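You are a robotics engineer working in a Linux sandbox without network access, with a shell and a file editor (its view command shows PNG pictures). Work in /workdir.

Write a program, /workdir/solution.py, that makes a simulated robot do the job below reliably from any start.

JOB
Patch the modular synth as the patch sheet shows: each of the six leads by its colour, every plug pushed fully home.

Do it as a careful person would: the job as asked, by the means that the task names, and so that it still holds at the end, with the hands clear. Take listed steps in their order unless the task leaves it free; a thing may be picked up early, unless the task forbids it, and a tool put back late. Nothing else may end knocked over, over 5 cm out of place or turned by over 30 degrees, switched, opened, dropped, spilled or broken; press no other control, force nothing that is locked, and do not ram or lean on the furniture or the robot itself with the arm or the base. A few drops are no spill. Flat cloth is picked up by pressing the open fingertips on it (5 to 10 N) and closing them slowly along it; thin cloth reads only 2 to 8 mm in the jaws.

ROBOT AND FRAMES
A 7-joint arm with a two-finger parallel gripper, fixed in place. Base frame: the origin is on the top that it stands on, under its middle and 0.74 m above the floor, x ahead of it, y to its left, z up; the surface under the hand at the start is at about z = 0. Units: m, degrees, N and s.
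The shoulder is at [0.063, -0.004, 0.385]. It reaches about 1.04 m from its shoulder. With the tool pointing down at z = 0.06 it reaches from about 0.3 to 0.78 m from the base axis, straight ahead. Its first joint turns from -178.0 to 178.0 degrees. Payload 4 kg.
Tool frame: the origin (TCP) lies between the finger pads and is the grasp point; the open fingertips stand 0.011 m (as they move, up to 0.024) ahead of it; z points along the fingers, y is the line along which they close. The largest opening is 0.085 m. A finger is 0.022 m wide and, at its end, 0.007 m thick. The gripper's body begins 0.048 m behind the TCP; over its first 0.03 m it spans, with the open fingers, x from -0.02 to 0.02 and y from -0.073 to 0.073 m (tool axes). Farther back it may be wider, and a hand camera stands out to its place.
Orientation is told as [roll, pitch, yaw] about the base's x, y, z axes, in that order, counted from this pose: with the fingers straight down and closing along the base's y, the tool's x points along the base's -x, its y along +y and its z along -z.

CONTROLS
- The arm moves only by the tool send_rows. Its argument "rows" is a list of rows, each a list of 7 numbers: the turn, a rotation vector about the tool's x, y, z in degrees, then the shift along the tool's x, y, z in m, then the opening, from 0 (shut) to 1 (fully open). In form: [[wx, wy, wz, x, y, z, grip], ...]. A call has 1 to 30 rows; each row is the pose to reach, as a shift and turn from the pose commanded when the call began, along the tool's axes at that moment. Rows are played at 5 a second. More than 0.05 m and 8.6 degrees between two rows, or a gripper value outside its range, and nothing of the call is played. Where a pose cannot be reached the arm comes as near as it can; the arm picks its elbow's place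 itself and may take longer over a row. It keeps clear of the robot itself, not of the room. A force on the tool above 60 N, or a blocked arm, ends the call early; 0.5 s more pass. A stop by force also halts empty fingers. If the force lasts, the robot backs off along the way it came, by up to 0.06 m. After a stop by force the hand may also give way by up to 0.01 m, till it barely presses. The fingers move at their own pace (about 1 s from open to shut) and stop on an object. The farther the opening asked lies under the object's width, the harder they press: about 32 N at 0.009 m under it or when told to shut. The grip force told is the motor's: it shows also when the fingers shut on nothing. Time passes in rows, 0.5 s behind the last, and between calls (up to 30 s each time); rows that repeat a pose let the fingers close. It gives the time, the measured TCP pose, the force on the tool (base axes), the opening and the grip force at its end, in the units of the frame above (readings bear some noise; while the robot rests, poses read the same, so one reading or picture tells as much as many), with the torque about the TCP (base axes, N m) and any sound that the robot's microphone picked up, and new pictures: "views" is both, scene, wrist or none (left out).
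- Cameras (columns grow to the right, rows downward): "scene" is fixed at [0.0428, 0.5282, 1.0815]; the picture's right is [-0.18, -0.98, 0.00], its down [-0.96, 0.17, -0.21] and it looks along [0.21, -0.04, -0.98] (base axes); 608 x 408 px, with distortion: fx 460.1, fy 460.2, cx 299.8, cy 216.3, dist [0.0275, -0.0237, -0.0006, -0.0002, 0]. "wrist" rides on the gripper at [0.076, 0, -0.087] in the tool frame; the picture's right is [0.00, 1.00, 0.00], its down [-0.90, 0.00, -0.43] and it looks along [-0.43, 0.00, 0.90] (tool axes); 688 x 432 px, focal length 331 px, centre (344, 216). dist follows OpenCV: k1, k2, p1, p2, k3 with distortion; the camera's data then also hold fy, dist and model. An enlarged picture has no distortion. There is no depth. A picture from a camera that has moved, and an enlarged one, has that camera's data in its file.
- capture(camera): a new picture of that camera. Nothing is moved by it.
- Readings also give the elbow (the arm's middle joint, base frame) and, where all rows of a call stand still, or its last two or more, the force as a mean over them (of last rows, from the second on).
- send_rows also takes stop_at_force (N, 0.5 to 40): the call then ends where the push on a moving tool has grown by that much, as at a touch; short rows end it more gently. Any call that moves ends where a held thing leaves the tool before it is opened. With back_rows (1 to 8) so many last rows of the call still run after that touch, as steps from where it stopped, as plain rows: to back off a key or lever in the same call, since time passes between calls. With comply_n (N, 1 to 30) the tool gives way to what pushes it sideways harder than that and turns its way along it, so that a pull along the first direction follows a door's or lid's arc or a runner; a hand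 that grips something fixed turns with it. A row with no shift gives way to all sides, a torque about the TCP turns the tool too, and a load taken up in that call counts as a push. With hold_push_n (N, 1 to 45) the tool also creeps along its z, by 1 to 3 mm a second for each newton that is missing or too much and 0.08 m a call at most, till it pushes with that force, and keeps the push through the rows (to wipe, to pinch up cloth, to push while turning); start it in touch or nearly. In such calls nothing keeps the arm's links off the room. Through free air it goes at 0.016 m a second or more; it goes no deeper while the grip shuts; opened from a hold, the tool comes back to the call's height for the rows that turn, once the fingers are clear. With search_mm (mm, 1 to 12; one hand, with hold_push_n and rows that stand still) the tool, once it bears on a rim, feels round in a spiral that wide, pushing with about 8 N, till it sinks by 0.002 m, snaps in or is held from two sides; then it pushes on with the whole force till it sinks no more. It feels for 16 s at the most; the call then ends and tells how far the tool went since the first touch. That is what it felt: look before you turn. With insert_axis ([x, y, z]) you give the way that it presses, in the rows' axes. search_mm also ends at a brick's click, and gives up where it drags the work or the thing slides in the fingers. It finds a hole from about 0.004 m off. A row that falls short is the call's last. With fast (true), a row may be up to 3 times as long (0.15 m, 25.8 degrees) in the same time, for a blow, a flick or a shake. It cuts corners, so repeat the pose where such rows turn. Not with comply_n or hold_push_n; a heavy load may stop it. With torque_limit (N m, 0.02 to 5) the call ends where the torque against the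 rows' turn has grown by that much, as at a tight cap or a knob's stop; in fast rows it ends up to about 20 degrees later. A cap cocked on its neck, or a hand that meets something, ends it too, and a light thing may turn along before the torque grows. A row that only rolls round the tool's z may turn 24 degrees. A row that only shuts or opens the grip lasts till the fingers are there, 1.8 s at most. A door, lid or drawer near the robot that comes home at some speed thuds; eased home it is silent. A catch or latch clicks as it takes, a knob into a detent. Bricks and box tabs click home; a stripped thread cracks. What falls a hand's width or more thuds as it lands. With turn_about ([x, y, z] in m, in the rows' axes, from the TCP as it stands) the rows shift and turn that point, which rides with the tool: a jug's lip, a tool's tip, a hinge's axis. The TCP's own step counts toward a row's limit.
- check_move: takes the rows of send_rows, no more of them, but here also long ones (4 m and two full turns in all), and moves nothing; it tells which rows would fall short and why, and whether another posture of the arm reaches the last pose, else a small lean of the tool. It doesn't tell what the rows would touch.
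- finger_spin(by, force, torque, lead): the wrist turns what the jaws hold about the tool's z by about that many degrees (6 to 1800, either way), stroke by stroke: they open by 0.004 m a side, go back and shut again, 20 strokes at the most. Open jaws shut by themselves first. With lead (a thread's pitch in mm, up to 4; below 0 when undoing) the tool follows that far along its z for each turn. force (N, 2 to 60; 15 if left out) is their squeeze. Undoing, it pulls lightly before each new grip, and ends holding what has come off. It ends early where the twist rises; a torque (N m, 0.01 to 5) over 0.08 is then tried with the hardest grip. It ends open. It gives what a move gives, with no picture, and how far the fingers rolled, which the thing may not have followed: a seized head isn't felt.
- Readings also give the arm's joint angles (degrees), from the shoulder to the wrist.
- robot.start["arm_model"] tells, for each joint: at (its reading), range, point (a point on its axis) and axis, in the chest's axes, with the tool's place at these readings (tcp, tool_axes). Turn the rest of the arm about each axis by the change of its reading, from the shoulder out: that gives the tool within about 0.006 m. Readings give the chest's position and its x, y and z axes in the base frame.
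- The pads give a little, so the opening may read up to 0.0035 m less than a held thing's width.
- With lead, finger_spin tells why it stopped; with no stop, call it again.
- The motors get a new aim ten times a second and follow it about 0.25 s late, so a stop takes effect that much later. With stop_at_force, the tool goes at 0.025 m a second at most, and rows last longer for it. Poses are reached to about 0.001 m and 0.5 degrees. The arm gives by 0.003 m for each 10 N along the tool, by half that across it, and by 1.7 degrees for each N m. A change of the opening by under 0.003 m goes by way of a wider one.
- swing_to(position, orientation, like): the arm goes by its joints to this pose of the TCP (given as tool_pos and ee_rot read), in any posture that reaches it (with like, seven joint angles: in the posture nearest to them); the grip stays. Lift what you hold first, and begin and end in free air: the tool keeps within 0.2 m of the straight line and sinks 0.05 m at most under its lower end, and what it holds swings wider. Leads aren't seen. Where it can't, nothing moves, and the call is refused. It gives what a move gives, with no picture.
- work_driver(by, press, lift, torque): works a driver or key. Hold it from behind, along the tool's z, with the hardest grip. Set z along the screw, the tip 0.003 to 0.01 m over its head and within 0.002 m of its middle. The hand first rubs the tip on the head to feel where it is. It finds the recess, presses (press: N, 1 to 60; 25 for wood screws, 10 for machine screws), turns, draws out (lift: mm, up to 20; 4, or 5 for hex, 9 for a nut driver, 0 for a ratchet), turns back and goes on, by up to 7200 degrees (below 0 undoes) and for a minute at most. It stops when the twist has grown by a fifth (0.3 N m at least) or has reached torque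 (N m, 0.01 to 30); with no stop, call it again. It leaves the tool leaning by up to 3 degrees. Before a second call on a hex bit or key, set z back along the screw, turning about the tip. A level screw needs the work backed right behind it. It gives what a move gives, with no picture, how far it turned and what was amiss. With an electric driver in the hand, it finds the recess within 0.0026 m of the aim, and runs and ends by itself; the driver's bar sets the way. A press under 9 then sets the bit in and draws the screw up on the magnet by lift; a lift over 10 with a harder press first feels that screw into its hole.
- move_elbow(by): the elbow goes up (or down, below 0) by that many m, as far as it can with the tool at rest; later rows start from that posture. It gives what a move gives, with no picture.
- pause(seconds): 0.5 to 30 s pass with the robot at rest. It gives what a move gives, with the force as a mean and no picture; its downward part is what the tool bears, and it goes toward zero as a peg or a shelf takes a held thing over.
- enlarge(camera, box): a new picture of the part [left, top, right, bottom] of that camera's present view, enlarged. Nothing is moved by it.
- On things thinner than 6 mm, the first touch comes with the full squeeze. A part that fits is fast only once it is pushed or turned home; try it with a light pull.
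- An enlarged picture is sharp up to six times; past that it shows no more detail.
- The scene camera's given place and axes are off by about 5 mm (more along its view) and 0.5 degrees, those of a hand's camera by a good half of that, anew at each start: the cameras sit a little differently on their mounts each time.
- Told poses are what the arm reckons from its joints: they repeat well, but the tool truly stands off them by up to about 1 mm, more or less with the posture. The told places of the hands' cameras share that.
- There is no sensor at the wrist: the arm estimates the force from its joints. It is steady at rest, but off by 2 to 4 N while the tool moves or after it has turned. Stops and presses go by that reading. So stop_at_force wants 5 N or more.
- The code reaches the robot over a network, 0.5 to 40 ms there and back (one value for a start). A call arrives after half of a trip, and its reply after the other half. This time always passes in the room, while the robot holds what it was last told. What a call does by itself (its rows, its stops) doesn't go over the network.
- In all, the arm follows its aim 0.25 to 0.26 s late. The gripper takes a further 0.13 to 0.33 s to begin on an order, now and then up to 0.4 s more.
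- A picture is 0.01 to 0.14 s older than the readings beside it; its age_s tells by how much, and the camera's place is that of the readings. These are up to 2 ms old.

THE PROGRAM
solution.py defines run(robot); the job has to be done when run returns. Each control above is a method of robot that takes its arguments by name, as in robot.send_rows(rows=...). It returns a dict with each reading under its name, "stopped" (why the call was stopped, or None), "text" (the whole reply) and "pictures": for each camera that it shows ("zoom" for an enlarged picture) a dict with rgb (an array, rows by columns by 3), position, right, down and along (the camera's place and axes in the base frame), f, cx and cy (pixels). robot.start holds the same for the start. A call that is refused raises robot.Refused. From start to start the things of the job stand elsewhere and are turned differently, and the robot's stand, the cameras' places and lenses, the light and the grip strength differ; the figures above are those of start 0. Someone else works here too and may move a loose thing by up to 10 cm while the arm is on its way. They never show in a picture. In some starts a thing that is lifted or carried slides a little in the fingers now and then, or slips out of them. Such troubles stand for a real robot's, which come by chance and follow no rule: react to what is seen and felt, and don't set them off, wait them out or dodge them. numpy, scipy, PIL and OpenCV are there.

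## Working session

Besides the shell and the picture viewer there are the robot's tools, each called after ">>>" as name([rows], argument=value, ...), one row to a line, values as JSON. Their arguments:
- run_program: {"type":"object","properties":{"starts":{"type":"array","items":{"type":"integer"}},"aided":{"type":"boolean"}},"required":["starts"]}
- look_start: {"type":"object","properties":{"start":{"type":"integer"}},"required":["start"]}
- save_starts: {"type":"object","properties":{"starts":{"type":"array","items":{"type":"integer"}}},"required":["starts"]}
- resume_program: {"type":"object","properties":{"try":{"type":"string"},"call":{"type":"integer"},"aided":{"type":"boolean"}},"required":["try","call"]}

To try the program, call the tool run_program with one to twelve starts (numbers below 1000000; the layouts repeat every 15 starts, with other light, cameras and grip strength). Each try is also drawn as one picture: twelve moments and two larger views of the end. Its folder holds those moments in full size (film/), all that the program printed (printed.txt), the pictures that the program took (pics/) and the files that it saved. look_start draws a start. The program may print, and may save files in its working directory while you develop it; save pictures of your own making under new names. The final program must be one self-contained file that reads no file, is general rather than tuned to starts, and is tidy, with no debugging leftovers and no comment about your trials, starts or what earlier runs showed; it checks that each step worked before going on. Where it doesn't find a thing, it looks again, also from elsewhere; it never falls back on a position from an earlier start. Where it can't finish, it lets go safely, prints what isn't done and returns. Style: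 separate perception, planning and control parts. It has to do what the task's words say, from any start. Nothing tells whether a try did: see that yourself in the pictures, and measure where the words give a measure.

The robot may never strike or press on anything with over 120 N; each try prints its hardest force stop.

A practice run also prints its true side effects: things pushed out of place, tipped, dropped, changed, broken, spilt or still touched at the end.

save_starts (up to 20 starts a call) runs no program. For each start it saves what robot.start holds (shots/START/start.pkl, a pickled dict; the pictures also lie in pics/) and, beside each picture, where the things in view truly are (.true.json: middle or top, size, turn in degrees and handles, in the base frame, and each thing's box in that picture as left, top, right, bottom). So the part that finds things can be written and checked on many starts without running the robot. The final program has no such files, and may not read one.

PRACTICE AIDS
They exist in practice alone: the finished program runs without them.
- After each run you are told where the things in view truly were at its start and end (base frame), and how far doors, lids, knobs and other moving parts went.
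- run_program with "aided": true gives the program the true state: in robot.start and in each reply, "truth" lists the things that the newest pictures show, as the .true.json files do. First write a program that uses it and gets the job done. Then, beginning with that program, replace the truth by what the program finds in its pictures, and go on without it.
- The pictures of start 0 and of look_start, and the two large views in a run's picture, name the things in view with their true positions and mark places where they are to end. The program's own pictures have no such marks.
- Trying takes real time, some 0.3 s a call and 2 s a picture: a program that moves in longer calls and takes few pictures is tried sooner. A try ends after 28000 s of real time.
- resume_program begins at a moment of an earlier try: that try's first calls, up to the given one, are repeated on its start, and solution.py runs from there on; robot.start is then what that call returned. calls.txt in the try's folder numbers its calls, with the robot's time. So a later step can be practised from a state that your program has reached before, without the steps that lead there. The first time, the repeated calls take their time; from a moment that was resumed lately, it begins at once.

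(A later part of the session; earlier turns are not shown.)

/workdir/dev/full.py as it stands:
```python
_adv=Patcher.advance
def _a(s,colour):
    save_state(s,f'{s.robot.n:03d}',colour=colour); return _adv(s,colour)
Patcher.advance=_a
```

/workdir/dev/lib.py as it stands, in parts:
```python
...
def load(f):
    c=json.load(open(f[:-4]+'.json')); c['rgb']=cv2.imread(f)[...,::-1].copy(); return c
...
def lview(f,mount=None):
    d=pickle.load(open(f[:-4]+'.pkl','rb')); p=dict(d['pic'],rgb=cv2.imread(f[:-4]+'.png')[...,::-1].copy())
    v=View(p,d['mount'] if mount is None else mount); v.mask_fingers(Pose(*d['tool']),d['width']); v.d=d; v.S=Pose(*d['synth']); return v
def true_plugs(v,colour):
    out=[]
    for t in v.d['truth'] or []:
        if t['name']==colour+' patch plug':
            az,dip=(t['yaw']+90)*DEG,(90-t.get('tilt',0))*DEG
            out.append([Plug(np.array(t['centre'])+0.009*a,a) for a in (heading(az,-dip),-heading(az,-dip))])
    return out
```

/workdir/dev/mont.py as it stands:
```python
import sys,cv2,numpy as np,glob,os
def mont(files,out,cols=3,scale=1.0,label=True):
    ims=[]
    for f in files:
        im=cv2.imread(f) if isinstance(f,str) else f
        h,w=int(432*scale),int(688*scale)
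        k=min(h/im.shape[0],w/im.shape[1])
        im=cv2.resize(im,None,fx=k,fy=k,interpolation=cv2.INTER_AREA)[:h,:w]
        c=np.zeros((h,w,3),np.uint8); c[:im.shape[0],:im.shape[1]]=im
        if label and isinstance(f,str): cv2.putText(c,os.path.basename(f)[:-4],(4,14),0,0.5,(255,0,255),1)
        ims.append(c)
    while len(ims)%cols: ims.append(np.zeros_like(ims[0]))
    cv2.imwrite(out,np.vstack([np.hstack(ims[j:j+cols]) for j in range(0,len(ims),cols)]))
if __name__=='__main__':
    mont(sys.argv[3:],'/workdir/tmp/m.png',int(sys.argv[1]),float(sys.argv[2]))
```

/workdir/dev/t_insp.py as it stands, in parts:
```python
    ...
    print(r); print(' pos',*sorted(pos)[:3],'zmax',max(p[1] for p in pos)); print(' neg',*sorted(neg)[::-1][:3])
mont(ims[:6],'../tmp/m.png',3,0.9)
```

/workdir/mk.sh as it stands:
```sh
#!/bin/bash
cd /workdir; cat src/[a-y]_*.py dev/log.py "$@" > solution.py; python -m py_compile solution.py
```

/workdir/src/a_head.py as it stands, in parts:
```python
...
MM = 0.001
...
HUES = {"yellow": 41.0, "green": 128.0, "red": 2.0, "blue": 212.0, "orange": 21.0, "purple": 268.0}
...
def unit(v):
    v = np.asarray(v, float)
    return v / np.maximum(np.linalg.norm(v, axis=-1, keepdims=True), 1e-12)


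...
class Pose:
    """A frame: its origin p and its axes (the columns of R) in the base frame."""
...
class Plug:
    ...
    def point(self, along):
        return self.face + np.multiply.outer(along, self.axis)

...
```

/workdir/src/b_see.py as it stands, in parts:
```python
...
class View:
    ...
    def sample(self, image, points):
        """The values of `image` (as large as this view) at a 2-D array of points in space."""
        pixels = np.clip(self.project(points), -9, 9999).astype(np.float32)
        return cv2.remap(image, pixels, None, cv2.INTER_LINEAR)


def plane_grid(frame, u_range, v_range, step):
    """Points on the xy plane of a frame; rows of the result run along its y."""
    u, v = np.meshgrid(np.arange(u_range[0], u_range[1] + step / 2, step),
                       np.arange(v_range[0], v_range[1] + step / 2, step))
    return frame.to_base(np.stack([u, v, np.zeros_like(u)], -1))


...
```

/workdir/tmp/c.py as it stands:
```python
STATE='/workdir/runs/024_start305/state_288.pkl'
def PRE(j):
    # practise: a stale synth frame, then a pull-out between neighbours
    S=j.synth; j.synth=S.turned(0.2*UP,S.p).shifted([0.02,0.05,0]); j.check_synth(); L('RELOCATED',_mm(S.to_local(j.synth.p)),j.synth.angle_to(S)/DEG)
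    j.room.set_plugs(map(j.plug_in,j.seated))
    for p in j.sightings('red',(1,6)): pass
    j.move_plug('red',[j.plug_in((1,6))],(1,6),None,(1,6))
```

View /workdir/tmp/m.png

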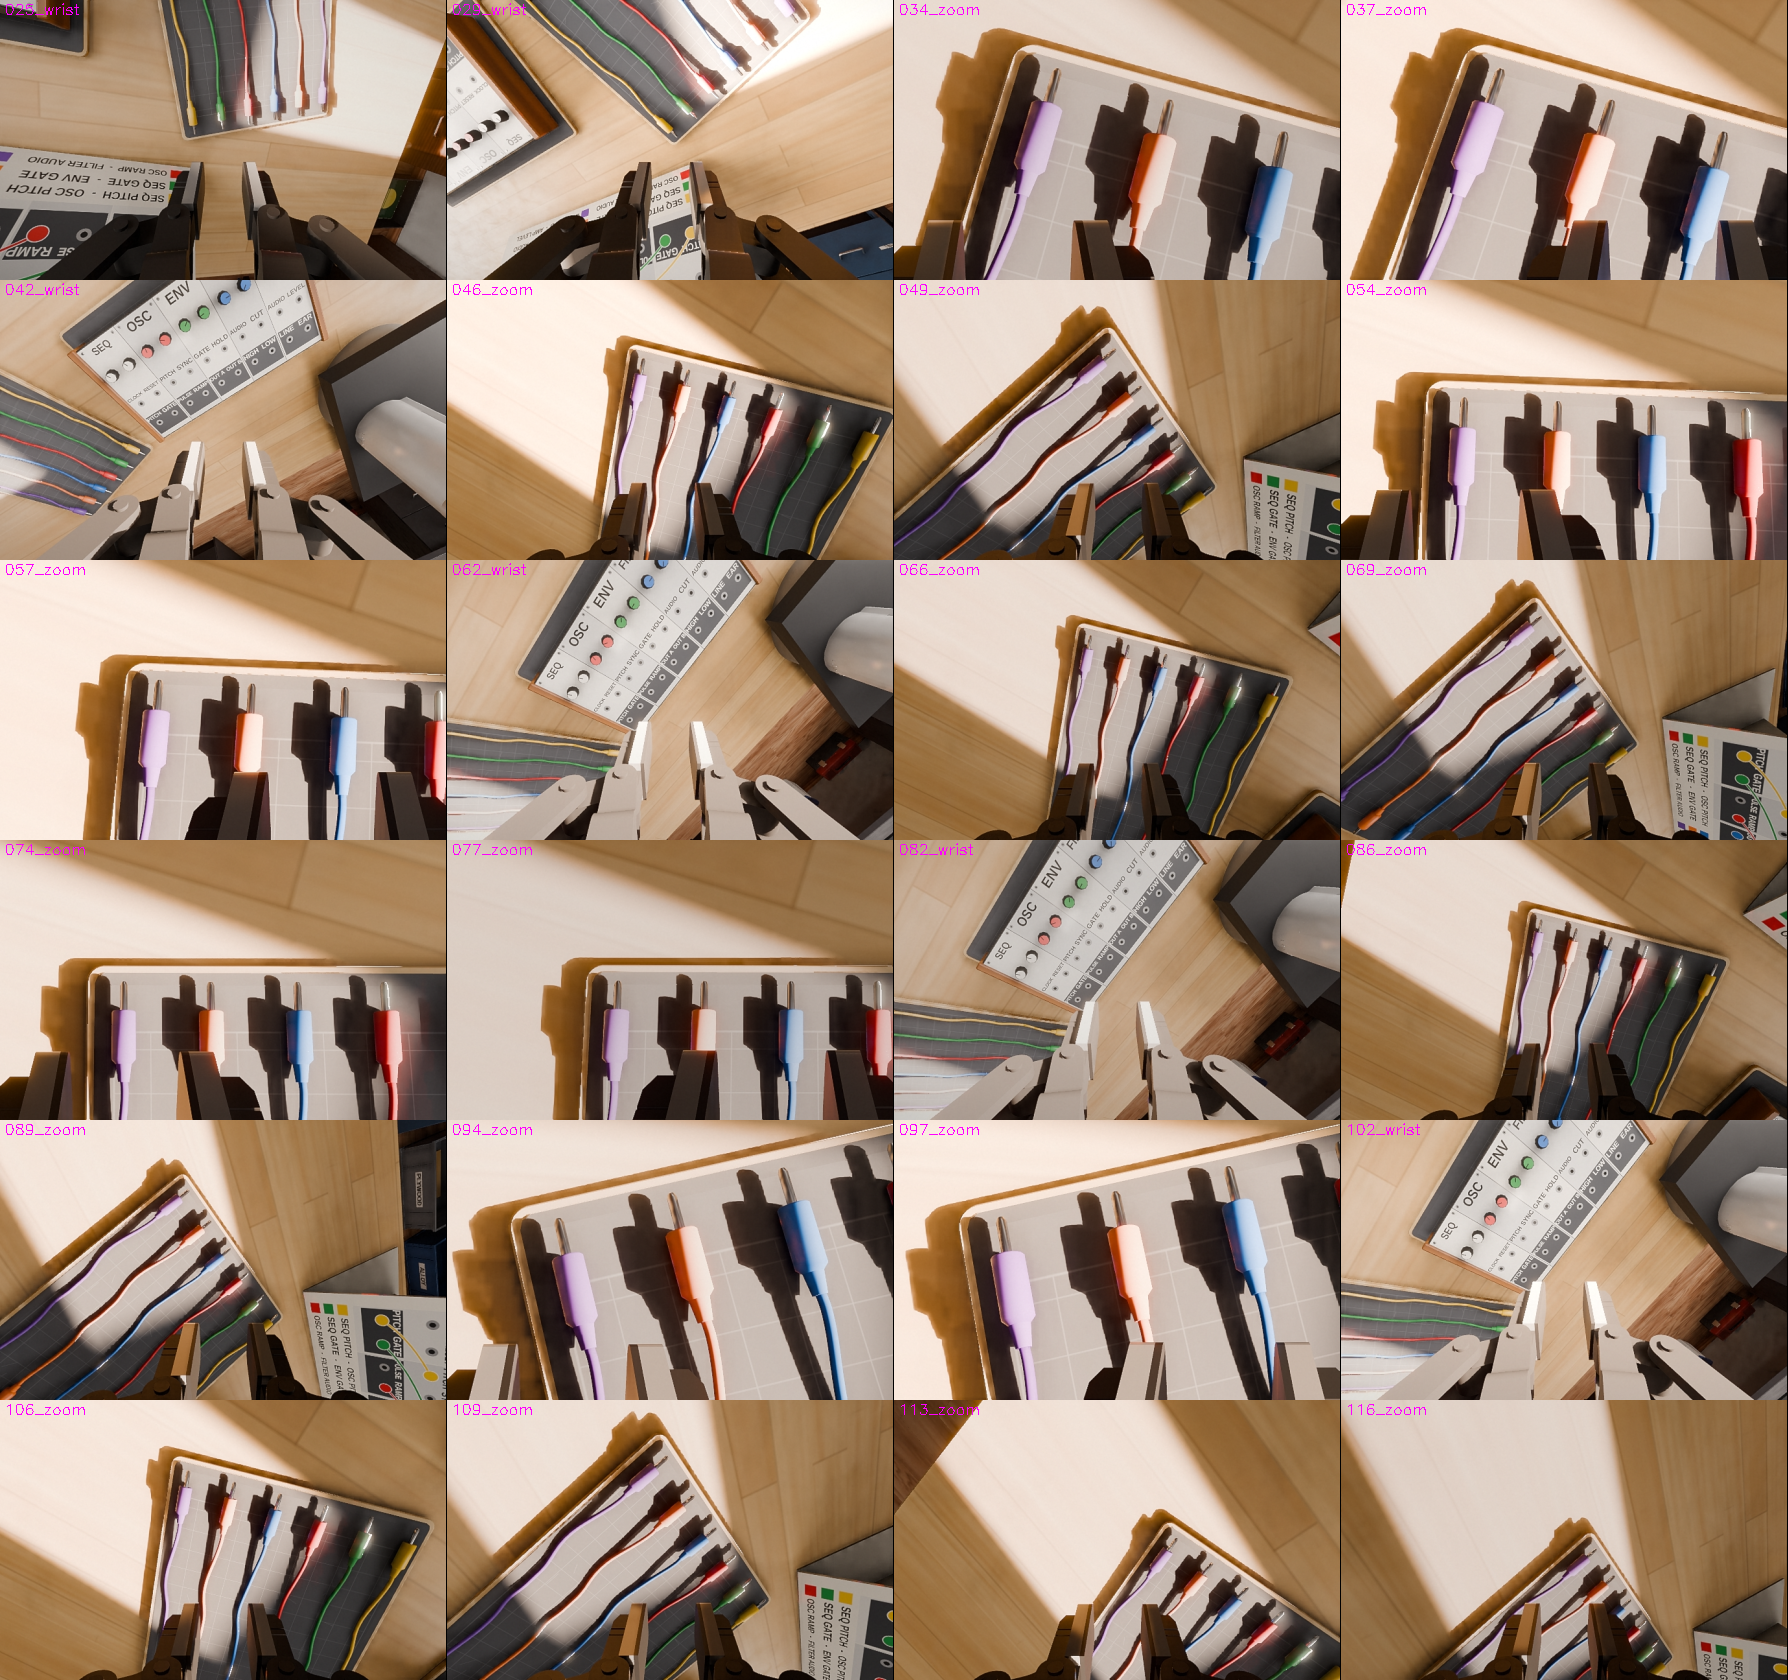

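>>> save_starts(starts=[1000,1001,1002,1003,1004,1005,1006,1007,1008,1009,1010,1011,1012,1013,1014,1015,1016,1017,1018,1019])

```text
shots/1000: start.pkl, pics/000_scene.true.json, pics/000_wrist.true.json
shots/1001: start.pkl, pics/000_scene.true.json, pics/000_wrist.true.json
shots/1002: start.pkl, pics/000_scene.true.json, pics/000_wrist.true.json
shots/1003: start.pkl, pics/000_scene.true.json, pics/000_wrist.true.json
shots/1004: start.pkl, pics/000_scene.true.json, pics/000_wrist.true.json
shots/1005: start.pkl, pics/000_scene.true.json, pics/000_wrist.true.json
shots/1006: start.pkl, pics/000_scene.true.json, pics/000_wrist.true.json
shots/1007: start.pkl, pics/000_scene.true.json, pics/000_wrist.true.json
shots/1008: start.pkl, pics/000_scene.true.json, pics/000_wrist.true.json
shots/1009: start.pkl, pics/000_scene.true.json, pics/000_wrist.true.json
shots/1010: start.pkl, pics/000_scene.true.json, pics/000_wrist.true.json
shots/1011: start.pkl, pics/000_scene.true.json, pics/000_wrist.true.json
shots/1012: start.pkl, pics/000_scene.true.json, pics/000_wrist.true.json
shots/1013: start.pkl, pics/000_scene.true.json, pics/000_wrist.true.json
shots/1014: start.pkl, pics/000_scene.true.json, pics/000_wrist.true.json
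shots/1015: start.pkl, pics/000_scene.true.json, pics/000_wrist.true.json
shots/1016: start.pkl, pics/000_scene.true.json, pics/000_wrist.true.json
shots/1017: start.pkl, pics/000_scene.true.json, pics/000_wrist.true.json
shots/1018: start.pkl, pics/000_scene.true.json, pics/000_wrist.true.json
shots/1019: start.pkl, pics/000_scene.true.json, pics/000_wrist.true.json
```

>>> save_starts(starts=[1020,1021,1022,1023,1024,1025,1026,1027,1028,1029,1030,1031,1032,1033,1034,1035,1036,1037,1038,1039])

```text
shots/1020: start.pkl, pics/000_scene.true.json, pics/000_wrist.true.json
shots/1021: start.pkl, pics/000_scene.true.json, pics/000_wrist.true.json
shots/1022: start.pkl, pics/000_scene.true.json, pics/000_wrist.true.json
shots/1023: start.pkl, pics/000_scene.true.json, pics/000_wrist.true.json
shots/1024: start.pkl, pics/000_scene.true.json, pics/000_wrist.true.json
shots/1025: start.pkl, pics/000_scene.true.json, pics/000_wrist.true.json
shots/1026: start.pkl, pics/000_scene.true.json, pics/000_wrist.true.json
shots/1027: start.pkl, pics/000_scene.true.json, pics/000_wrist.true.json
shots/1028: start.pkl, pics/000_scene.true.json, pics/000_wrist.true.json
shots/1029: start.pkl, pics/000_scene.true.json, pics/000_wrist.true.json
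shots/1030: start.pkl, pics/000_scene.true.json, pics/000_wrist.true.json
shots/1031: start.pkl, pics/000_scene.true.json, pics/000_wrist.true.json
shots/1032: start.pkl, pics/000_scene.true.json, pics/000_wrist.true.json
shots/1033: start.pkl, pics/000_scene.true.json, pics/000_wrist.true.json
shots/1034: start.pkl, pics/000_scene.true.json, pics/000_wrist.true.json
shots/1035: start.pkl, pics/000_scene.true.json, pics/000_wrist.true.json
shots/1036: start.pkl, pics/000_scene.true.json, pics/000_wrist.true.json
shots/1037: start.pkl, pics/000_scene.true.json, pics/000_wrist.true.json
shots/1038: start.pkl, pics/000_scene.true.json, pics/000_wrist.true.json
shots/1039: start.pkl, pics/000_scene.true.json, pics/000_wrist.true.json
```

>>> save_starts(starts=[1040,1041,1042,1043,1044,1045,1046,1047,1048,1049,1050,1051,1052,1053,1054,1055,1056,1057,1058,1059])

```text
shots/1040: start.pkl, pics/000_scene.true.json, pics/000_wrist.true.json
shots/1041: start.pkl, pics/000_scene.true.json, pics/000_wrist.true.json
shots/1042: start.pkl, pics/000_scene.true.json, pics/000_wrist.true.json
shots/1043: start.pkl, pics/000_scene.true.json, pics/000_wrist.true.json
shots/1044: start.pkl, pics/000_scene.true.json, pics/000_wrist.true.json
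shots/1045: start.pkl, pics/000_scene.true.json, pics/000_wrist.true.json
shots/1046: start.pkl, pics/000_scene.true.json, pics/000_wrist.true.json
shots/1047: start.pkl, pics/000_scene.true.json, pics/000_wrist.true.json
shots/1048: start.pkl, pics/000_scene.true.json, pics/000_wrist.true.json
shots/1049: start.pkl, pics/000_scene.true.json, pics/000_wrist.true.json
shots/1050: start.pkl, pics/000_scene.true.json, pics/000_wrist.true.json
shots/1051: start.pkl, pics/000_scene.true.json, pics/000_wrist.true.json
shots/1052: start.pkl, pics/000_scene.true.json, pics/000_wrist.true.json
shots/1053: start.pkl, pics/000_scene.true.json, pics/000_wrist.true.json
shots/1054: start.pkl, pics/000_scene.true.json, pics/000_wrist.true.json
shots/1055: start.pkl, pics/000_scene.true.json, pics/000_wrist.true.json
shots/1056: start.pkl, pics/000_scene.true.json, pics/000_wrist.true.json
shots/1057: start.pkl, pics/000_scene.true.json, pics/000_wrist.true.json
shots/1058: start.pkl, pics/000_scene.true.json, pics/000_wrist.true.json
shots/1059: start.pkl, pics/000_scene.true.json, pics/000_wrist.true.json
```

```bash
cd /workdir/dev && cat > t_light.py <<'E'
from lib import *
ims=[]
for s in range(int(sys.argv[1]),int(sys.argv[2])):
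    im=cv2.imread(f'../shots/{s}/pics/000_{sys.argv[3]}.png'); cv2.putText(im,str(s),(10,50),0,1.6,(255,0,255),4); ims.append(im)
mont(ims,'../tmp/m.png',7,0.38)
E
python t_light.py 1000 1060 wrist; cp ../tmp/m.png ../tmp/m1.png;  python t_light.py 1000 1060 scene
```

```text
(no output)
```

View /workdir/tmp/m1.png

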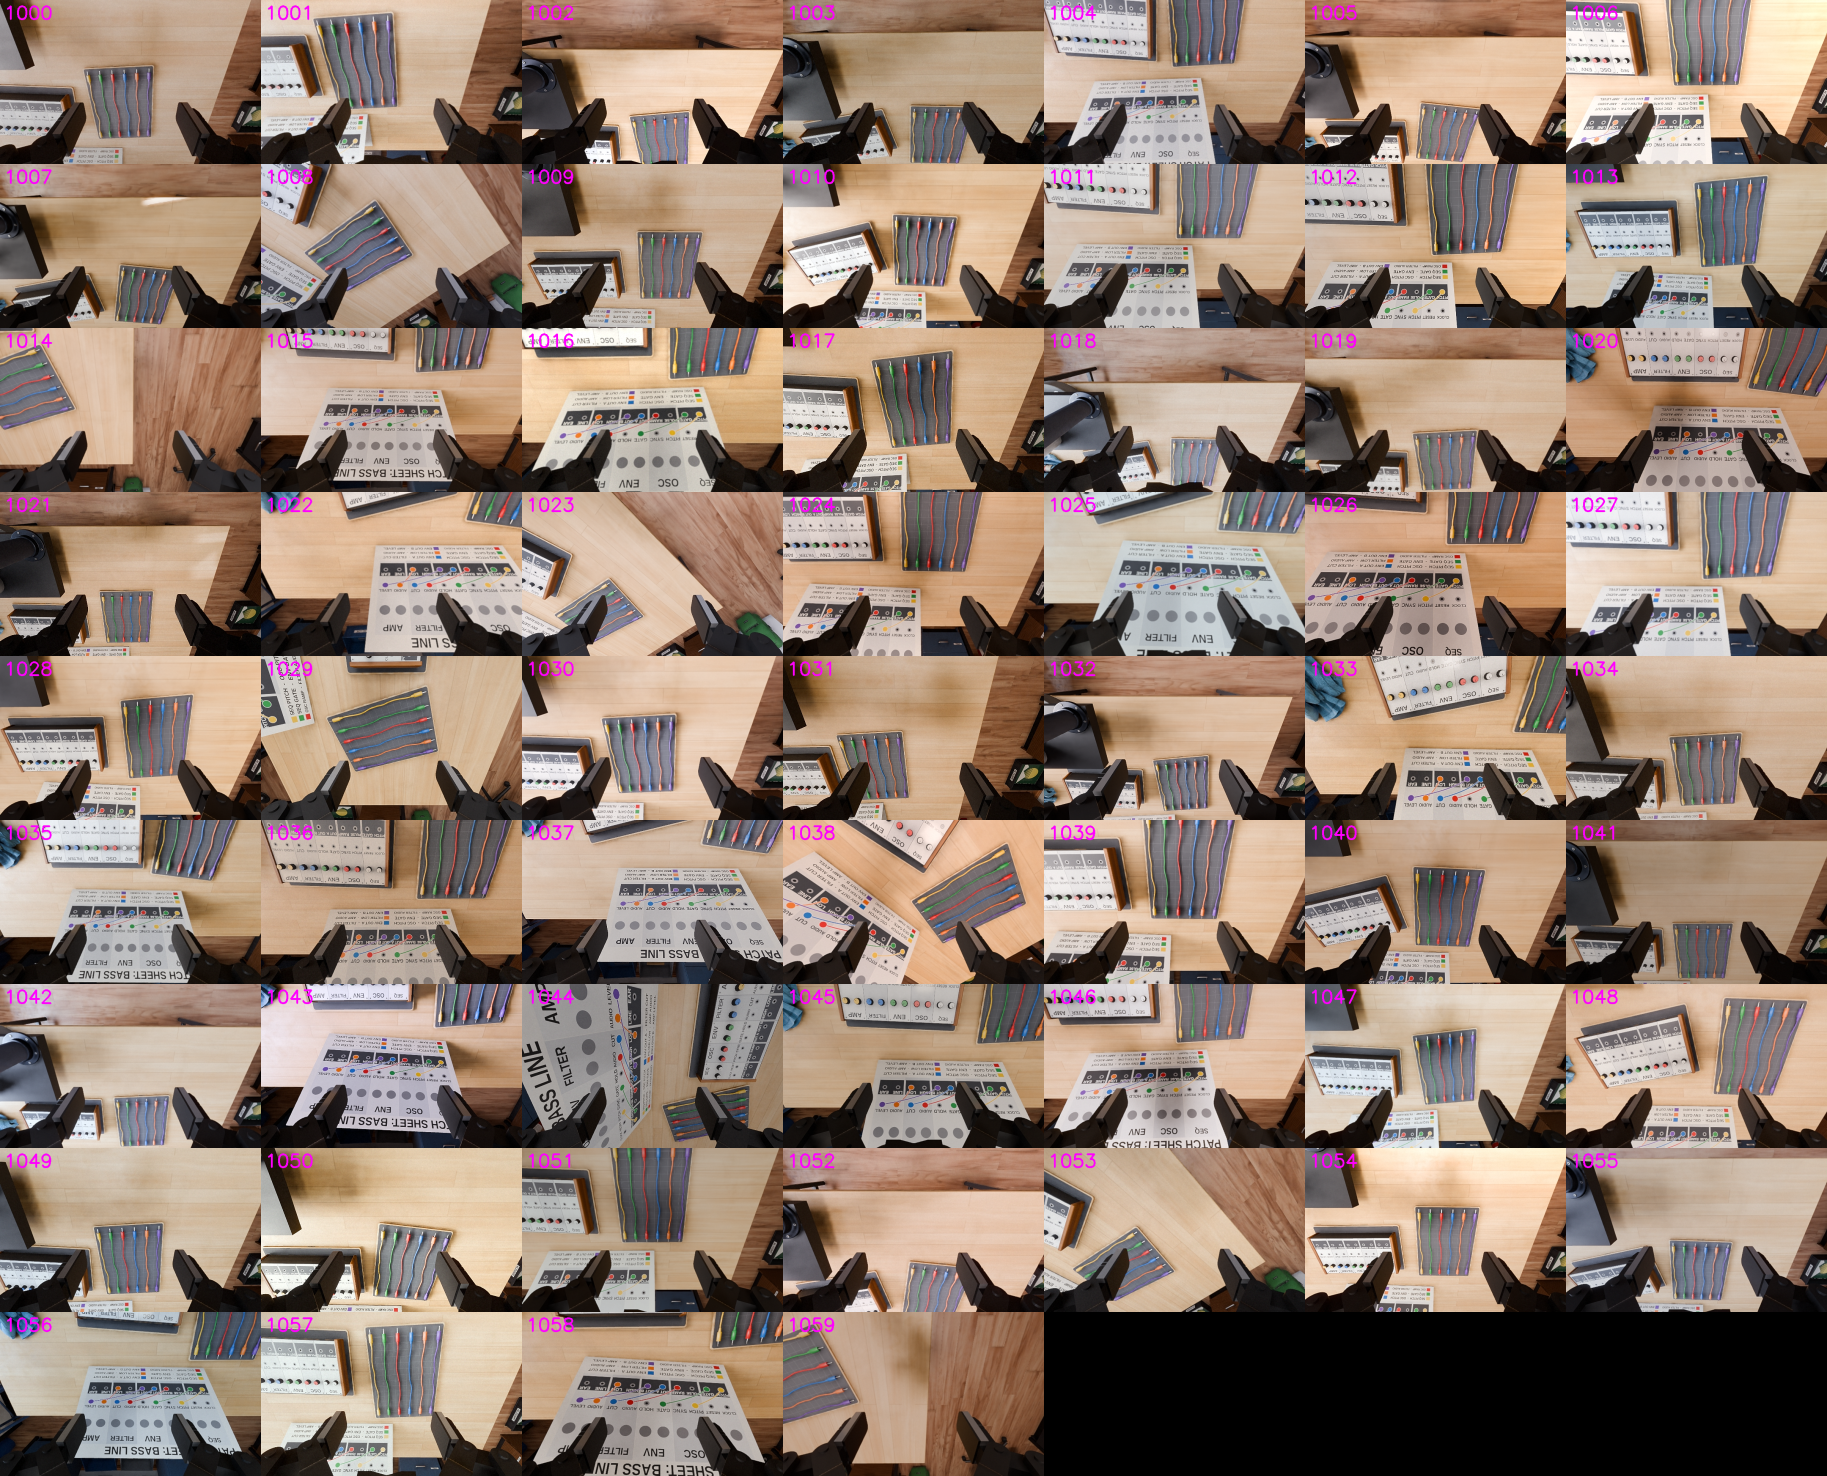

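```bash
cd /workdir && cp solution.py tmp/solution_v1.py && echo "Patcher.MOST_STEPS=5" > tmp/c.py && ./mk.sh dev/full.py tmp/c.py
```

```text
(no output)
```

>>> run_program(starts=[51112,51144,1050,1037,1043,1035,1020,1025], aided=true)

```text
start 51112: the program ran to its end; ended at 714 s after 393 calls; force stops 0; side effects: none; picture: runs/032_start51112/film.png
truly, at the start (base frame, m): yellow patch lead middle [0.346, 0.41, 0.012]; yellow patch plug middle [0.213, 0.403, 0.014], turned -87.0 degrees; yellow patch plug middle [0.479, 0.417, 0.014], turned -87.0 degrees; green patch lead middle [0.344, 0.45, 0.012]; green patch plug middle [0.211, 0.443, 0.014], turned -87.0 degrees; green patch plug middle [0.476, 0.457, 0.014], turned -87.0 degrees; red patch lead middle [0.342, 0.49, 0.012]; red patch plug middle [0.209, 0.483, 0.014], turned -87.0 degrees; red patch plug middle [0.474, 0.497, 0.014], turned -87.0 degrees; blue patch lead middle [0.339, 0.53, 0.012]; blue patch plug middle [0.207, 0.523, 0.014], turned -87.0 degrees; blue patch plug middle [0.472, 0.537, 0.014], turned -87.0 degrees; orange patch lead middle [0.337, 0.57, 0.012]; orange patch plug middle [0.205, 0.563, 0.014], turned -87.0 degrees; orange patch plug middle [0.47, 0.577, 0.014], turned -87.0 degrees; purple patch lead middle [0.335, 0.61, 0.012]
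truly, at the end (base frame, m): yellow patch lead middle [0.241, 0.26, 0.124]; yellow patch plug middle [0.285, 0.239, 0.064], turned -169.0 degrees; yellow patch plug middle [0.247, 0.296, 0.064], turned -67.0 degrees; green patch lead middle [0.241, 0.229, 0.126]; green patch plug middle [0.246, 0.269, 0.064], turned 142.0 degrees; green patch plug middle [0.283, 0.183, 0.064], turned -111.0 degrees; red patch lead middle [0.24, 0.174, 0.125]; red patch plug middle [0.244, 0.213, 0.064], turned 142.0 degrees; red patch plug middle [0.282, 0.127, 0.064], turned -64.0 degrees; blue patch lead middle [0.239, 0.157, 0.098]; blue patch plug middle [0.243, 0.185, 0.064], turned 165.0 degrees; blue patch plug middle [0.281, 0.1, 0.064], turned -66.0 degrees; orange patch lead middle [0.235, 0.086, 0.127]; orange patch plug middle [0.241, 0.101, 0.064], turned 150.0 degrees; orange patch plug middle [0.28, 0.071, 0.064], turned -108.0 degrees; purple patch lead middle [0.242, 0.102, 0.125]
All six leads are patched.

start 51144: the program ran to its end; ended at 965 s after 578 calls; force stops 0; side effects: none; picture: runs/032_start51144/film.png
truly, at the start (base frame, m): yellow patch lead middle [0.491, -0.286, 0.012]; yellow patch plug middle [0.452, -0.159, 0.014], turned -163.0 degrees; yellow patch plug middle [0.529, -0.413, 0.014], turned -163.0 degrees; green patch lead middle [0.529, -0.274, 0.012]; green patch plug middle [0.49, -0.147, 0.014], turned -163.0 degrees; green patch plug middle [0.567, -0.402, 0.014], turned -163.0 degrees; red patch lead middle [0.567, -0.263, 0.012]; red patch plug middle [0.529, -0.136, 0.014], turned -163.0 degrees; red patch plug middle [0.606, -0.39, 0.014], turned -163.0 degrees; blue patch lead middle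 [0.606, -0.251, 0.012]; blue patch plug middle [0.567, -0.124, 0.014], turned -163.0 degrees; blue patch plug middle [0.644, -0.378, 0.014], turned -163.0 degrees; orange patch lead middle [0.644, -0.24, 0.012]; orange patch plug middle [0.605, -0.112, 0.014], turned -163.0 degrees; orange patch plug middle [0.682, -0.367, 0.014], turned -163.0 degrees; purple patch lead middle [0.682, -0.228, 0.012]
truly, at the end (base frame, m): yellow patch lead middle [0.324, -0.195, 0.125]; yellow patch plug middle [0.306, -0.237, 0.064], turned 102.0 degrees; yellow patch plug middle [0.361, -0.197, 0.064], turned -156.0 degrees; green patch lead middle [0.299, -0.196, 0.126]; green patch plug middle [0.25, -0.238, 0.064], turned -14.0 degrees; green patch plug middle [0.333, -0.197, 0.064], turned -145.0 degrees; red patch lead middle [0.238, -0.194, 0.125]; red patch plug middle [0.194, -0.238, 0.064], turned 27.0 degrees; red patch plug middle [0.277, -0.198, 0.064], turned -130.0 degrees; blue patch lead middle [0.22, -0.194, 0.096]; blue patch plug middle [0.249, -0.198, 0.064], turned 60.0 degrees; blue patch plug middle [0.166, -0.238, 0.064], turned 162.0 degrees; orange patch lead middle [0.644, -0.24, 0.012]; orange patch plug middle [0.605, -0.112, 0.014], turned -163.0 degrees; orange patch plug middle [0.682, -0.367, 0.014], turned -163.0 degrees; purple patch lead middle [0.166, -0.199, 0.126]
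Setback: the orange plug is not where it was.
Setback: the orange plug is not where it was.
Setback: the jaws missed the orange plug.
Setback: the orange plug is not where it was.
Setback: the orange plug is not where it was.
Setback: the red plug is not where it was.
Setback: the red plug is not where it was.
Setback: the green plug slipped on its way.
Not patched: orange.

start 1050: the program ran to its end; ended at 719 s after 392 calls; force stops 0; side effects: none; picture: runs/032_start1050/film.png
truly, at the start (base frame, m): yellow patch lead middle [0.293, 0.401, 0.012]; yellow patch plug middle [0.161, 0.417, 0.014], turned -97.0 degrees; yellow patch plug middle [0.425, 0.384, 0.014], turned -97.0 degrees; green patch lead middle [0.298, 0.44, 0.012]; green patch plug middle [0.166, 0.457, 0.014], turned -97.0 degrees; green patch plug middle [0.43, 0.424, 0.014], turned -97.0 degrees; red patch lead middle [0.303, 0.48, 0.012]; red patch plug middle [0.171, 0.497, 0.014], turned -97.0 degrees; red patch plug middle [0.435, 0.464, 0.014], turned -97.0 degrees; blue patch lead middle [0.308, 0.52, 0.012]; blue patch plug middle [0.176, 0.536, 0.014], turned -97.0 degrees; blue patch plug middle [0.44, 0.503, 0.014], turned -97.0 degrees; orange patch lead middle [0.313, 0.56, 0.012]; orange patch plug middle [0.181, 0.576, 0.014], turned -97.0 degrees; orange patch plug middle [0.445, 0.543, 0.014], turned -97.0 degrees; purple patch lead middle [0.318, 0.599, 0.012]
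truly, at the end (base frame, m): yellow patch lead middle [0.272, 0.258, 0.122]; yellow patch plug middle [0.273, 0.303, 0.064], turned -64.0 degrees; green patch lead middle [0.27, 0.24, 0.125]; green patch plug middle [0.312, 0.191, 0.064], turned -107.0 degrees; red patch lead middle [0.269, 0.181, 0.125]; red patch plug middle [0.272, 0.219, 0.064], turned 142.0 degrees; red patch plug middle [0.312, 0.135, 0.064], turned -64.0 degrees; blue patch lead middle [0.269, 0.162, 0.093]; blue patch plug middle [0.272, 0.191, 0.064], turned 153.0 degrees; blue patch plug middle [0.312, 0.107, 0.064], turned -64.0 degrees; orange patch lead middle [0.266, 0.092, 0.127]; orange patch plug middle [0.271, 0.107, 0.064], turned 150.0 degrees; orange patch plug middle [0.311, 0.079, 0.064], turned -108.0 degrees; purple patch lead middle [0.272, 0.108, 0.125]; purple patch plug middle [0.272, 0.163, 0.064], turned 147.0 degrees; purple patch plug middle [0.311, 0.051, 0.064], turned -109.0 degrees
All six leads are patched.

start 1037: the program ran to its end; ended at 706 s after 391 calls; force stops 0; side effects: none; picture: runs/032_start1037/film.png
truly, at the start (base frame, m): yellow patch lead middle [0.297, 0.437, 0.012]; yellow patch plug middle [0.165, 0.453, 0.014], turned -97.0 degrees; yellow patch plug middle [0.429, 0.42, 0.014], turned -97.0 degrees; green patch lead middle [0.302, 0.476, 0.012]; green patch plug middle [0.17, 0.493, 0.014], turned -97.0 degrees; green patch plug middle [0.434, 0.46, 0.014], turned -97.0 degrees; red patch lead middle [0.307, 0.516, 0.012]; red patch plug middle [0.175, 0.532, 0.014], turned -97.0 degrees; red patch plug middle [0.439, 0.499, 0.014], turned -97.0 degrees; blue patch lead middle [0.312, 0.556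, 0.012]; blue patch plug middle [0.18, 0.572, 0.014], turned -97.0 degrees; blue patch plug middle [0.444, 0.539, 0.014], turned -97.0 degrees; orange patch lead middle [0.317, 0.595, 0.012]; orange patch plug middle [0.185, 0.612, 0.014], turned -97.0 degrees; orange patch plug middle [0.449, 0.579, 0.014], turned -97.0 degrees; purple patch lead middle [0.322, 0.635, 0.012]
truly, at the end (base frame, m): yellow patch lead middle [0.238, 0.264, 0.121]; green patch lead middle [0.249, 0.228, 0.126]; green patch plug middle [0.3, 0.193, 0.064], turned -97.0 degrees; red patch lead middle [0.26, 0.175, 0.125]; red patch plug middle [0.255, 0.213, 0.064], turned 150.0 degrees; red patch plug middle [0.312, 0.139, 0.064], turned -53.0 degrees; blue patch lead middle [0.264, 0.156, 0.095]; blue patch plug middle [0.261, 0.185, 0.064], turned 158.0 degrees; blue patch plug middle [0.318, 0.111, 0.064], turned -52.0 degrees; orange patch lead middle [0.277, 0.088, 0.128]; orange patch plug middle [0.278, 0.103, 0.064], turned 171.0 degrees; orange patch plug middle [0.324, 0.084, 0.064], turned -94.0 degrees; purple patch lead middle [0.28, 0.105, 0.126]; purple patch plug middle [0.267, 0.158, 0.064], turned 156.0 degrees; purple patch plug middle [0.329, 0.056, 0.064], turned -96.0 degrees; modular synth middle [0.317, 0.183, 0.038], turned -78.0 degrees
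All six leads are patched.

start 1043: the program ran to its end; ended at 803 s after 454 calls; force stops 0; side effects: none; picture: runs/032_start1043/film.png
truly, at the start (base frame, m): yellow patch lead middle [0.281, 0.43, 0.012]; yellow patch plug middle [0.149, 0.419, 0.014], turned -85.0 degrees; yellow patch plug middle [0.414, 0.441, 0.014], turned -85.0 degrees; green patch lead middle [0.278, 0.47, 0.012]; green patch plug middle [0.146, 0.459, 0.014], turned -85.0 degrees; green patch plug middle [0.411, 0.48, 0.014], turned -85.0 degrees; red patch lead middle [0.275, 0.51, 0.012]; red patch plug middle [0.142, 0.499, 0.014], turned -85.0 degrees; red patch plug middle [0.407, 0.52, 0.014], turned -85.0 degrees; blue patch lead middle [0.272, 0.55, 0.012]; blue patch plug middle [0.139, 0.539, 0.014], turned -85.0 degrees; blue patch plug middle [0.404, 0.56, 0.014], turned -85.0 degrees; orange patch lead middle [0.269, 0.589, 0.012]; orange patch plug middle [0.136, 0.579, 0.014], turned -85.0 degrees; orange patch plug middle [0.401, 0.6, 0.014], turned -85.0 degrees; purple patch lead middle [0.265, 0.629, 0.012]
truly, at the end (base frame, m): yellow patch lead middle [0.247, 0.254, 0.111]; yellow patch plug middle [0.266, 0.254, 0.064], turned -171.0 degrees; yellow patch plug middle [0.226, 0.31, 0.064], turned -64.0 degrees; green patch lead middle [0.224, 0.241, 0.127]; green patch plug middle [0.226, 0.282, 0.064], turned 151.0 degrees; green patch plug middle [0.267, 0.198, 0.064], turned -93.0 degrees; red patch lead middle [0.224, 0.188, 0.125]; red patch plug middle [0.227, 0.226, 0.064], turned 143.0 degrees; red patch plug middle [0.268, 0.142, 0.064], turned -63.0 degrees; blue patch lead middle [0.225, 0.168, 0.093];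 blue patch plug middle [0.227, 0.198, 0.064], turned 149.0 degrees; blue patch plug middle [0.268, 0.114, 0.064], turned -63.0 degrees; orange patch lead middle [0.222, 0.099, 0.127]; orange patch plug middle [0.228, 0.114, 0.064], turned 152.0 degrees; orange patch plug middle [0.268, 0.086, 0.064], turned -106.0 degrees; purple patch lead middle [0.228, 0.115, 0.126]
Setback: the orange plug needs another posture.
All six leads are patched.

start 1035: the program ran to its end; ended at 720 s after 390 calls; force stops 0; side effects: none; picture: runs/032_start1035/film.png
truly, at the start (base frame, m): yellow patch lead middle [0.293, 0.401, 0.012]; yellow patch plug middle [0.161, 0.417, 0.014], turned -97.0 degrees; yellow patch plug middle [0.425, 0.384, 0.014], turned -97.0 degrees; green patch lead middle [0.298, 0.44, 0.012]; green patch plug middle [0.166, 0.457, 0.014], turned -97.0 degrees; green patch plug middle [0.43, 0.424, 0.014], turned -97.0 degrees; red patch lead middle [0.303, 0.48, 0.012]; red patch plug middle [0.171, 0.497, 0.014], turned -97.0 degrees; red patch plug middle [0.435, 0.464, 0.014], turned -97.0 degrees; blue patch lead middle [0.308, 0.52, 0.012]; blue patch plug middle [0.176, 0.536, 0.014], turned -97.0 degrees; blue patch plug middle [0.44, 0.503, 0.014], turned -97.0 degrees; orange patch lead middle [0.313, 0.56, 0.012]; orange patch plug middle [0.181, 0.576, 0.014], turned -97.0 degrees; orange patch plug middle [0.445, 0.543, 0.014], turned -97.0 degrees; purple patch lead middle [0.318, 0.599, 0.012]
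truly, at the end (base frame, m): yellow patch lead middle [0.273, 0.255, 0.12]; yellow patch plug middle [0.312, 0.247, 0.064], turned -170.0 degrees; yellow patch plug middle [0.273, 0.303, 0.064], turned -64.0 degrees; green patch lead middle [0.27, 0.239, 0.125]; green patch plug middle [0.312, 0.191, 0.064], turned -110.0 degrees; red patch lead middle [0.268, 0.18, 0.125]; red patch plug middle [0.272, 0.219, 0.064], turned 147.0 degrees; red patch plug middle [0.311, 0.135, 0.064], turned -65.0 degrees; blue patch lead middle [0.267, 0.162, 0.099]; blue patch plug middle [0.272, 0.191, 0.064], turned 145.0 degrees; blue patch plug middle [0.311, 0.107, 0.064], turned -66.0 degrees; orange patch lead middle [0.266, 0.093, 0.128]; orange patch plug middle [0.271, 0.107, 0.064], turned 152.0 degrees; orange patch plug middle [0.311, 0.079, 0.064], turned -107.0 degrees; purple patch lead middle [0.272, 0.108, 0.127]; purple patch plug middle [0.271, 0.163, 0.064], turned 145.0 degrees
All six leads are patched.

start 1020: the program ran to its end; ended at 741 s after 412 calls; force stops 0; side effects: none; picture: runs/032_start1020/film.png
truly, at the start (base frame, m): yellow patch lead middle [0.293, 0.401, 0.012]; yellow patch plug middle [0.161, 0.417, 0.014], turned -97.0 degrees; yellow patch plug middle [0.425, 0.384, 0.014], turned -97.0 degrees; green patch lead middle [0.298, 0.44, 0.012]; green patch plug middle [0.166, 0.457, 0.014], turned -97.0 degrees; green patch plug middle [0.43, 0.424, 0.014], turned -97.0 degrees; red patch lead middle [0.303, 0.48, 0.012]; red patch plug middle [0.171, 0.497, 0.014], turned -97.0 degrees; red patch plug middle [0.435, 0.464, 0.014], turned -97.0 degrees; blue patch lead middle [0.308, 0.52, 0.012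]; blue patch plug middle [0.176, 0.536, 0.014], turned -97.0 degrees; blue patch plug middle [0.44, 0.503, 0.014], turned -97.0 degrees; orange patch lead middle [0.313, 0.56, 0.012]; orange patch plug middle [0.181, 0.576, 0.014], turned -97.0 degrees; orange patch plug middle [0.445, 0.543, 0.014], turned -97.0 degrees; purple patch lead middle [0.318, 0.599, 0.012]
truly, at the end (base frame, m): yellow patch lead middle [0.271, 0.264, 0.126]; yellow patch plug middle [0.312, 0.247, 0.064], turned -170.0 degrees; yellow patch plug middle [0.273, 0.303, 0.064], turned -64.0 degrees; green patch lead middle [0.272, 0.24, 0.127]; green patch plug middle [0.272, 0.275, 0.064], turned 142.0 degrees; green patch plug middle [0.312, 0.19, 0.064], turned -108.0 degrees; red patch lead middle [0.268, 0.18, 0.125]; red patch plug middle [0.272, 0.219, 0.064], turned 146.0 degrees; red patch plug middle [0.311, 0.134, 0.064], turned -65.0 degrees; blue patch lead middle [0.268, 0.162, 0.095]; blue patch plug middle [0.272, 0.191, 0.064], turned 147.0 degrees; blue patch plug middle [0.311, 0.107, 0.064], turned -65.0 degrees; orange patch lead middle [0.266, 0.093, 0.128]; orange patch plug middle [0.271, 0.107, 0.064], turned 155.0 degrees; orange patch plug middle [0.311, 0.078, 0.064], turned -107.0 degrees; purple patch lead middle [0.272, 0.107, 0.126]
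All six leads are patched.

start 1025: the program ran to its end; ended at 762 s after 423 calls; force stops 0; side effects: none; picture: runs/032_start1025/film.png
truly, at the start (base frame, m): yellow patch lead middle [0.322, 0.367, 0.012]; yellow patch plug middle [0.189, 0.373, 0.014], turned -92.0 degrees; yellow patch plug middle [0.454, 0.361, 0.014], turned -93.0 degrees; green patch lead middle [0.323, 0.407, 0.012]; green patch plug middle [0.191, 0.413, 0.014], turned -92.0 degrees; green patch plug middle [0.456, 0.401, 0.014], turned -93.0 degrees; red patch lead middle [0.325, 0.447, 0.012]; red patch plug middle [0.192, 0.453, 0.014], turned -92.0 degrees; red patch plug middle [0.458, 0.441, 0.014], turned -93.0 degrees; blue patch lead middle [0.327, 0.487, 0.012]; blue patch plug middle [0.194, 0.493, 0.014], turned -92.0 degrees; blue patch plug middle [0.46, 0.481, 0.014], turned -93.0 degrees; orange patch lead middle [0.329, 0.527, 0.012]; orange patch plug middle [0.196, 0.533, 0.014], turned -92.0 degrees; orange patch plug middle [0.461, 0.521, 0.014], turned -93.0 degrees; purple patch lead middle [0.33, 0.567, 0.012]
truly, at the end (base frame, m): yellow patch lead middle [0.254, 0.251, 0.098]; yellow patch plug middle [0.298, 0.204, 0.064], turned -178.0 degrees; yellow patch plug middle [0.246, 0.249, 0.064], turned -48.0 degrees; green patch lead middle [0.261, 0.186, 0.128]; green patch plug middle [0.252, 0.222, 0.064], turned 156.0 degrees; green patch plug middle [0.311, 0.15, 0.064], turned -94.0 degrees; red patch lead middle [0.271, 0.13, 0.125]; red patch plug middle [0.265, 0.168, 0.064], turned 148.0 degrees; red patch plug middle [0.324, 0.095, 0.064], turned -50.0 degrees; blue patch lead middle [0.275, 0.111, 0.096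]; blue patch plug middle [0.272, 0.141, 0.064], turned 162.0 degrees; blue patch plug middle [0.33, 0.068, 0.064], turned -52.0 degrees; orange patch lead middle [0.29, 0.044, 0.128]; orange patch plug middle [0.291, 0.059, 0.064], turned 168.0 degrees; orange patch plug middle [0.337, 0.041, 0.064], turned -94.0 degrees; purple patch lead middle [0.292, 0.06, 0.126]
All six leads are patched.
```

```bash
cd /workdir/dev && cat > t_c8.py <<'E'
from lib import *
from multiprocessing import Pool
cv2.setNumThreads(1)
def one(run):
    fs=sorted(glob.glob(f'{run}/v*.pkl'),key=lambda f:int(f.split('/v')[-1][:-4]))[:140]
    D=[pickle.load(open(f,'rb')) for f in fs]
    k=next(i for i,d in enumerate(D) if 'find_leads' in d['stack']); S=Pose(*D[k]['synth']); mount=D[k]['mount']
    pts=plane_grid(S,(0,0.25),(0.025,0.07),0.003)
    W=[np.median(lview(f,mount).sample(lview(f).rgb,pts),(0,1)) for f,d in zip(fs[:k],D) if 'measure_synth' in d['stack']]
    W=np.array([w/w.mean() for w in W]); out=[]
    for f,d in zip(fs,D):
        if d['stack'][-1] in ('find_leads','look_at_plug','advance'):
            v=lview(f)
            for c in HUES:
                for p,_ in true_plugs(v,c):
                    if abs(p.axis[2])>0.2 and abs(p.axis[2])<0.98: continue
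                    ce=p.point(-.009); side=unit(np.cross(p.axis,ce-v.camera.p))
                    P=np.array([[ce+a*MM*p.axis+b*MM*side for a in (-4,4) for b in (-3,0,3)]])
                    if v.sample(v.visible,P).min()>0.99: out+=[(c,f,*x) for x in v.sample(cv2.GaussianBlur(v.rgb,(0,0),.7),P)[0]]
    return run,W,out
runs=[r for r in sorted(glob.glob('../runs/0[123]*')) if r[8:11] in('016','017','018','019','023','024','026','027','032')]
R=Pool(2).map(one,runs); pickle.dump(R,open('../tmp/cols.pkl','wb'))
for r,W,o in R: print(r[8:],W.mean(0).round(3),np.ptp(W,axis=0).max().round(3),end=' | ')
E
time python t_c8.py; python -c "import matplotlib; print(matplotlib.__version__)"
```

```text
016_start1 [1.008 0.995 0.997] 0.001 | 016_start6 [1.041 0.992 0.967] 0.0 | 017_start11 [0.988 1.001 1.011] 0.003 | 017_start12 [1.017 0.998 0.985] 0.002 | 017_start14 [0.997 0.998 1.005] 0.001 | 017_start3 [1.009 0.995 0.996] 0.002 | 017_start5 [1.016 0.99  0.994] 0.001 | 017_start9 [1.002 1.002 0.996] 0.001 | 018_start107 [0.989 1.007 1.004] 0.016 | 018_start109 [1.005 0.999 0.996] 0.001 | 018_start112 [0.99  1.002 1.007] 0.003 | 018_start113 [0.98  0.996 1.024] 0.003 | 018_start115 [0.995 1.004 1.   ] 0.001 | 018_start117 [1.002 0.989 1.009] 0.001 | 018_start118 [0.991 0.998 1.011] 0.001 | 018_start119 [0.984 0.998 1.018] 0.004 | 019_start1204 [1.018 0.994 0.988] 0.002 | 019_start208 [0.998 0.997 1.005] 0.003 | 019_start212 [1.091 0.983 0.926] 0.006 | 019_start213 [1.036 0.997 0.967] 0.001 | 019_start2315 [0.966 1.013 1.021] 0.001 | 019_start3426 [1.044 0.987 0.969] 0.001 | 019_start4537 [0.924 1.01  1.066] 0.001 | 019_start5648 [1.017 0.996 0.987] 0.001 | 023_start208 [0.998 0.997 1.006] 0.003 | 023_start213 [1.036 0.997 0.967] 0.0 | 023_start2315 [0.966 1.013 1.022] 0.001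 | 023_start3426 [1.044 0.988 0.969] 0.001 | 023_start6762 [1.026 0.989 0.986] 0.001 | 023_start7870 [1.003 1.    0.997] 0.001 | 024_start300 [1.037 0.999 0.963] 0.002 | 024_start301 [0.977 1.    1.023] 0.001 | 024_start305 [0.996 0.99  1.013] 0.001 | 024_start309 [0.947 1.014 1.039] 0.034 | 024_start311 [1.022 0.995 0.983] 0.001 | 024_start314 [1.007 0.997 0.996] 0.001 | 026_start9005 [0.969 1.002 1.028] 0.005 | 026_start9007 [0.994 0.995 1.011] 0.001 | 026_start9010 [0.997 0.997 1.005] 0.0 | 026_start9013 [1.041 0.993 0.966] 0.002 | 026_start9104 [0.963 1.012 1.025] 0.002 | 026_start9116 [1.047 0.989 0.965] 0.001 | 027_start305 [0.996 0.991 1.013] 0.001 | 027_start402 [0.963 1.003 1.034] 0.002 | 027_start403 [0.999 0.991 1.01 ] 0.001 | 027_start404 [0.993 1.001 1.006] 0.007 | 027_start406 [0.983 1.    1.017] 0.0 | 027_start408 [0.986 0.998 1.016] 0.02 | 032_start1020 [1.058 0.983 0.959] 0.011 | 032_start1025 [0.959 1.008 1.033] 0.001 | 032_start1035 [0.982 0.999 1.019] 0.001 | 032_start1037 [1.012 0.997 0.991] 0.001 | 032_start1043 [0.99  0.988 1.022] 0.031 | 032_start1050 [1.001 1.012 0.988] 0.0 | 032_start51112 [0.967 1.    1.033] 0.001 | 032_start51144 [1.02  0.999 0.981] 0.001 | 
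real	0m32.167s
user	0m35.826s
sys	0m4.563s
Traceback (most recent call last):
  File "<string>", line 1, in <module>
    import matplotlib; print(matplotlib.__version__)
    ^^^^^^^^^^^^^^^^^
ModuleNotFoundError: No module named 'matplotlib'
```

```bash
cd /workdir/dev && cat > t_c9.py <<'E'
from lib import *
R=pickle.load(open('../tmp/cols.pkl','rb'))
COL=dict(red=(0,0,255),orange=(0,150,255),yellow=(0,200,200),green=(0,180,0),blue=(255,80,0),purple=(200,0,160))
ims=[]
for wb in (0,1):
    im=np.full((520,1500,3),255,np.uint8)
    def X(h): h=(h+30)%360-30; return int(np.interp(h,(-30,70,330),(0,900,1499)))
    for h in [*range(-20,71,10),*range(90,330,20)]: cv2.line(im,(X(h),0),(X(h),500),(220,220,220)); cv2.putText(im,str(h),(X(h)-10,515),0,.4,(0,0,0))
    for s in range(0,11): cv2.line(im,(0,500-s*50),(1500,500-s*50),(220,220,220))
    for r,W,o in R:
        rgb=np.array([x[2:] for x in o],np.float32)/(np.median(W,0).astype(np.float32) if wb else 1)
        hsv=cv2.cvtColor(rgb[None],cv2.COLOR_RGB2HSV)[0]
        for x,(h,s,v) in zip(o,hsv):
            if v>0.2: cv2.circle(im,(X(h),int(500-500*s)),1 if '511' not in r else 2,COL[x[0]],-1 if '51144' not in r else 1)
    ims.append(im)
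cv2.imwrite('../tmp/m.png',np.vstack(ims))
E
python t_c9.py
```

```text
(no output)
```

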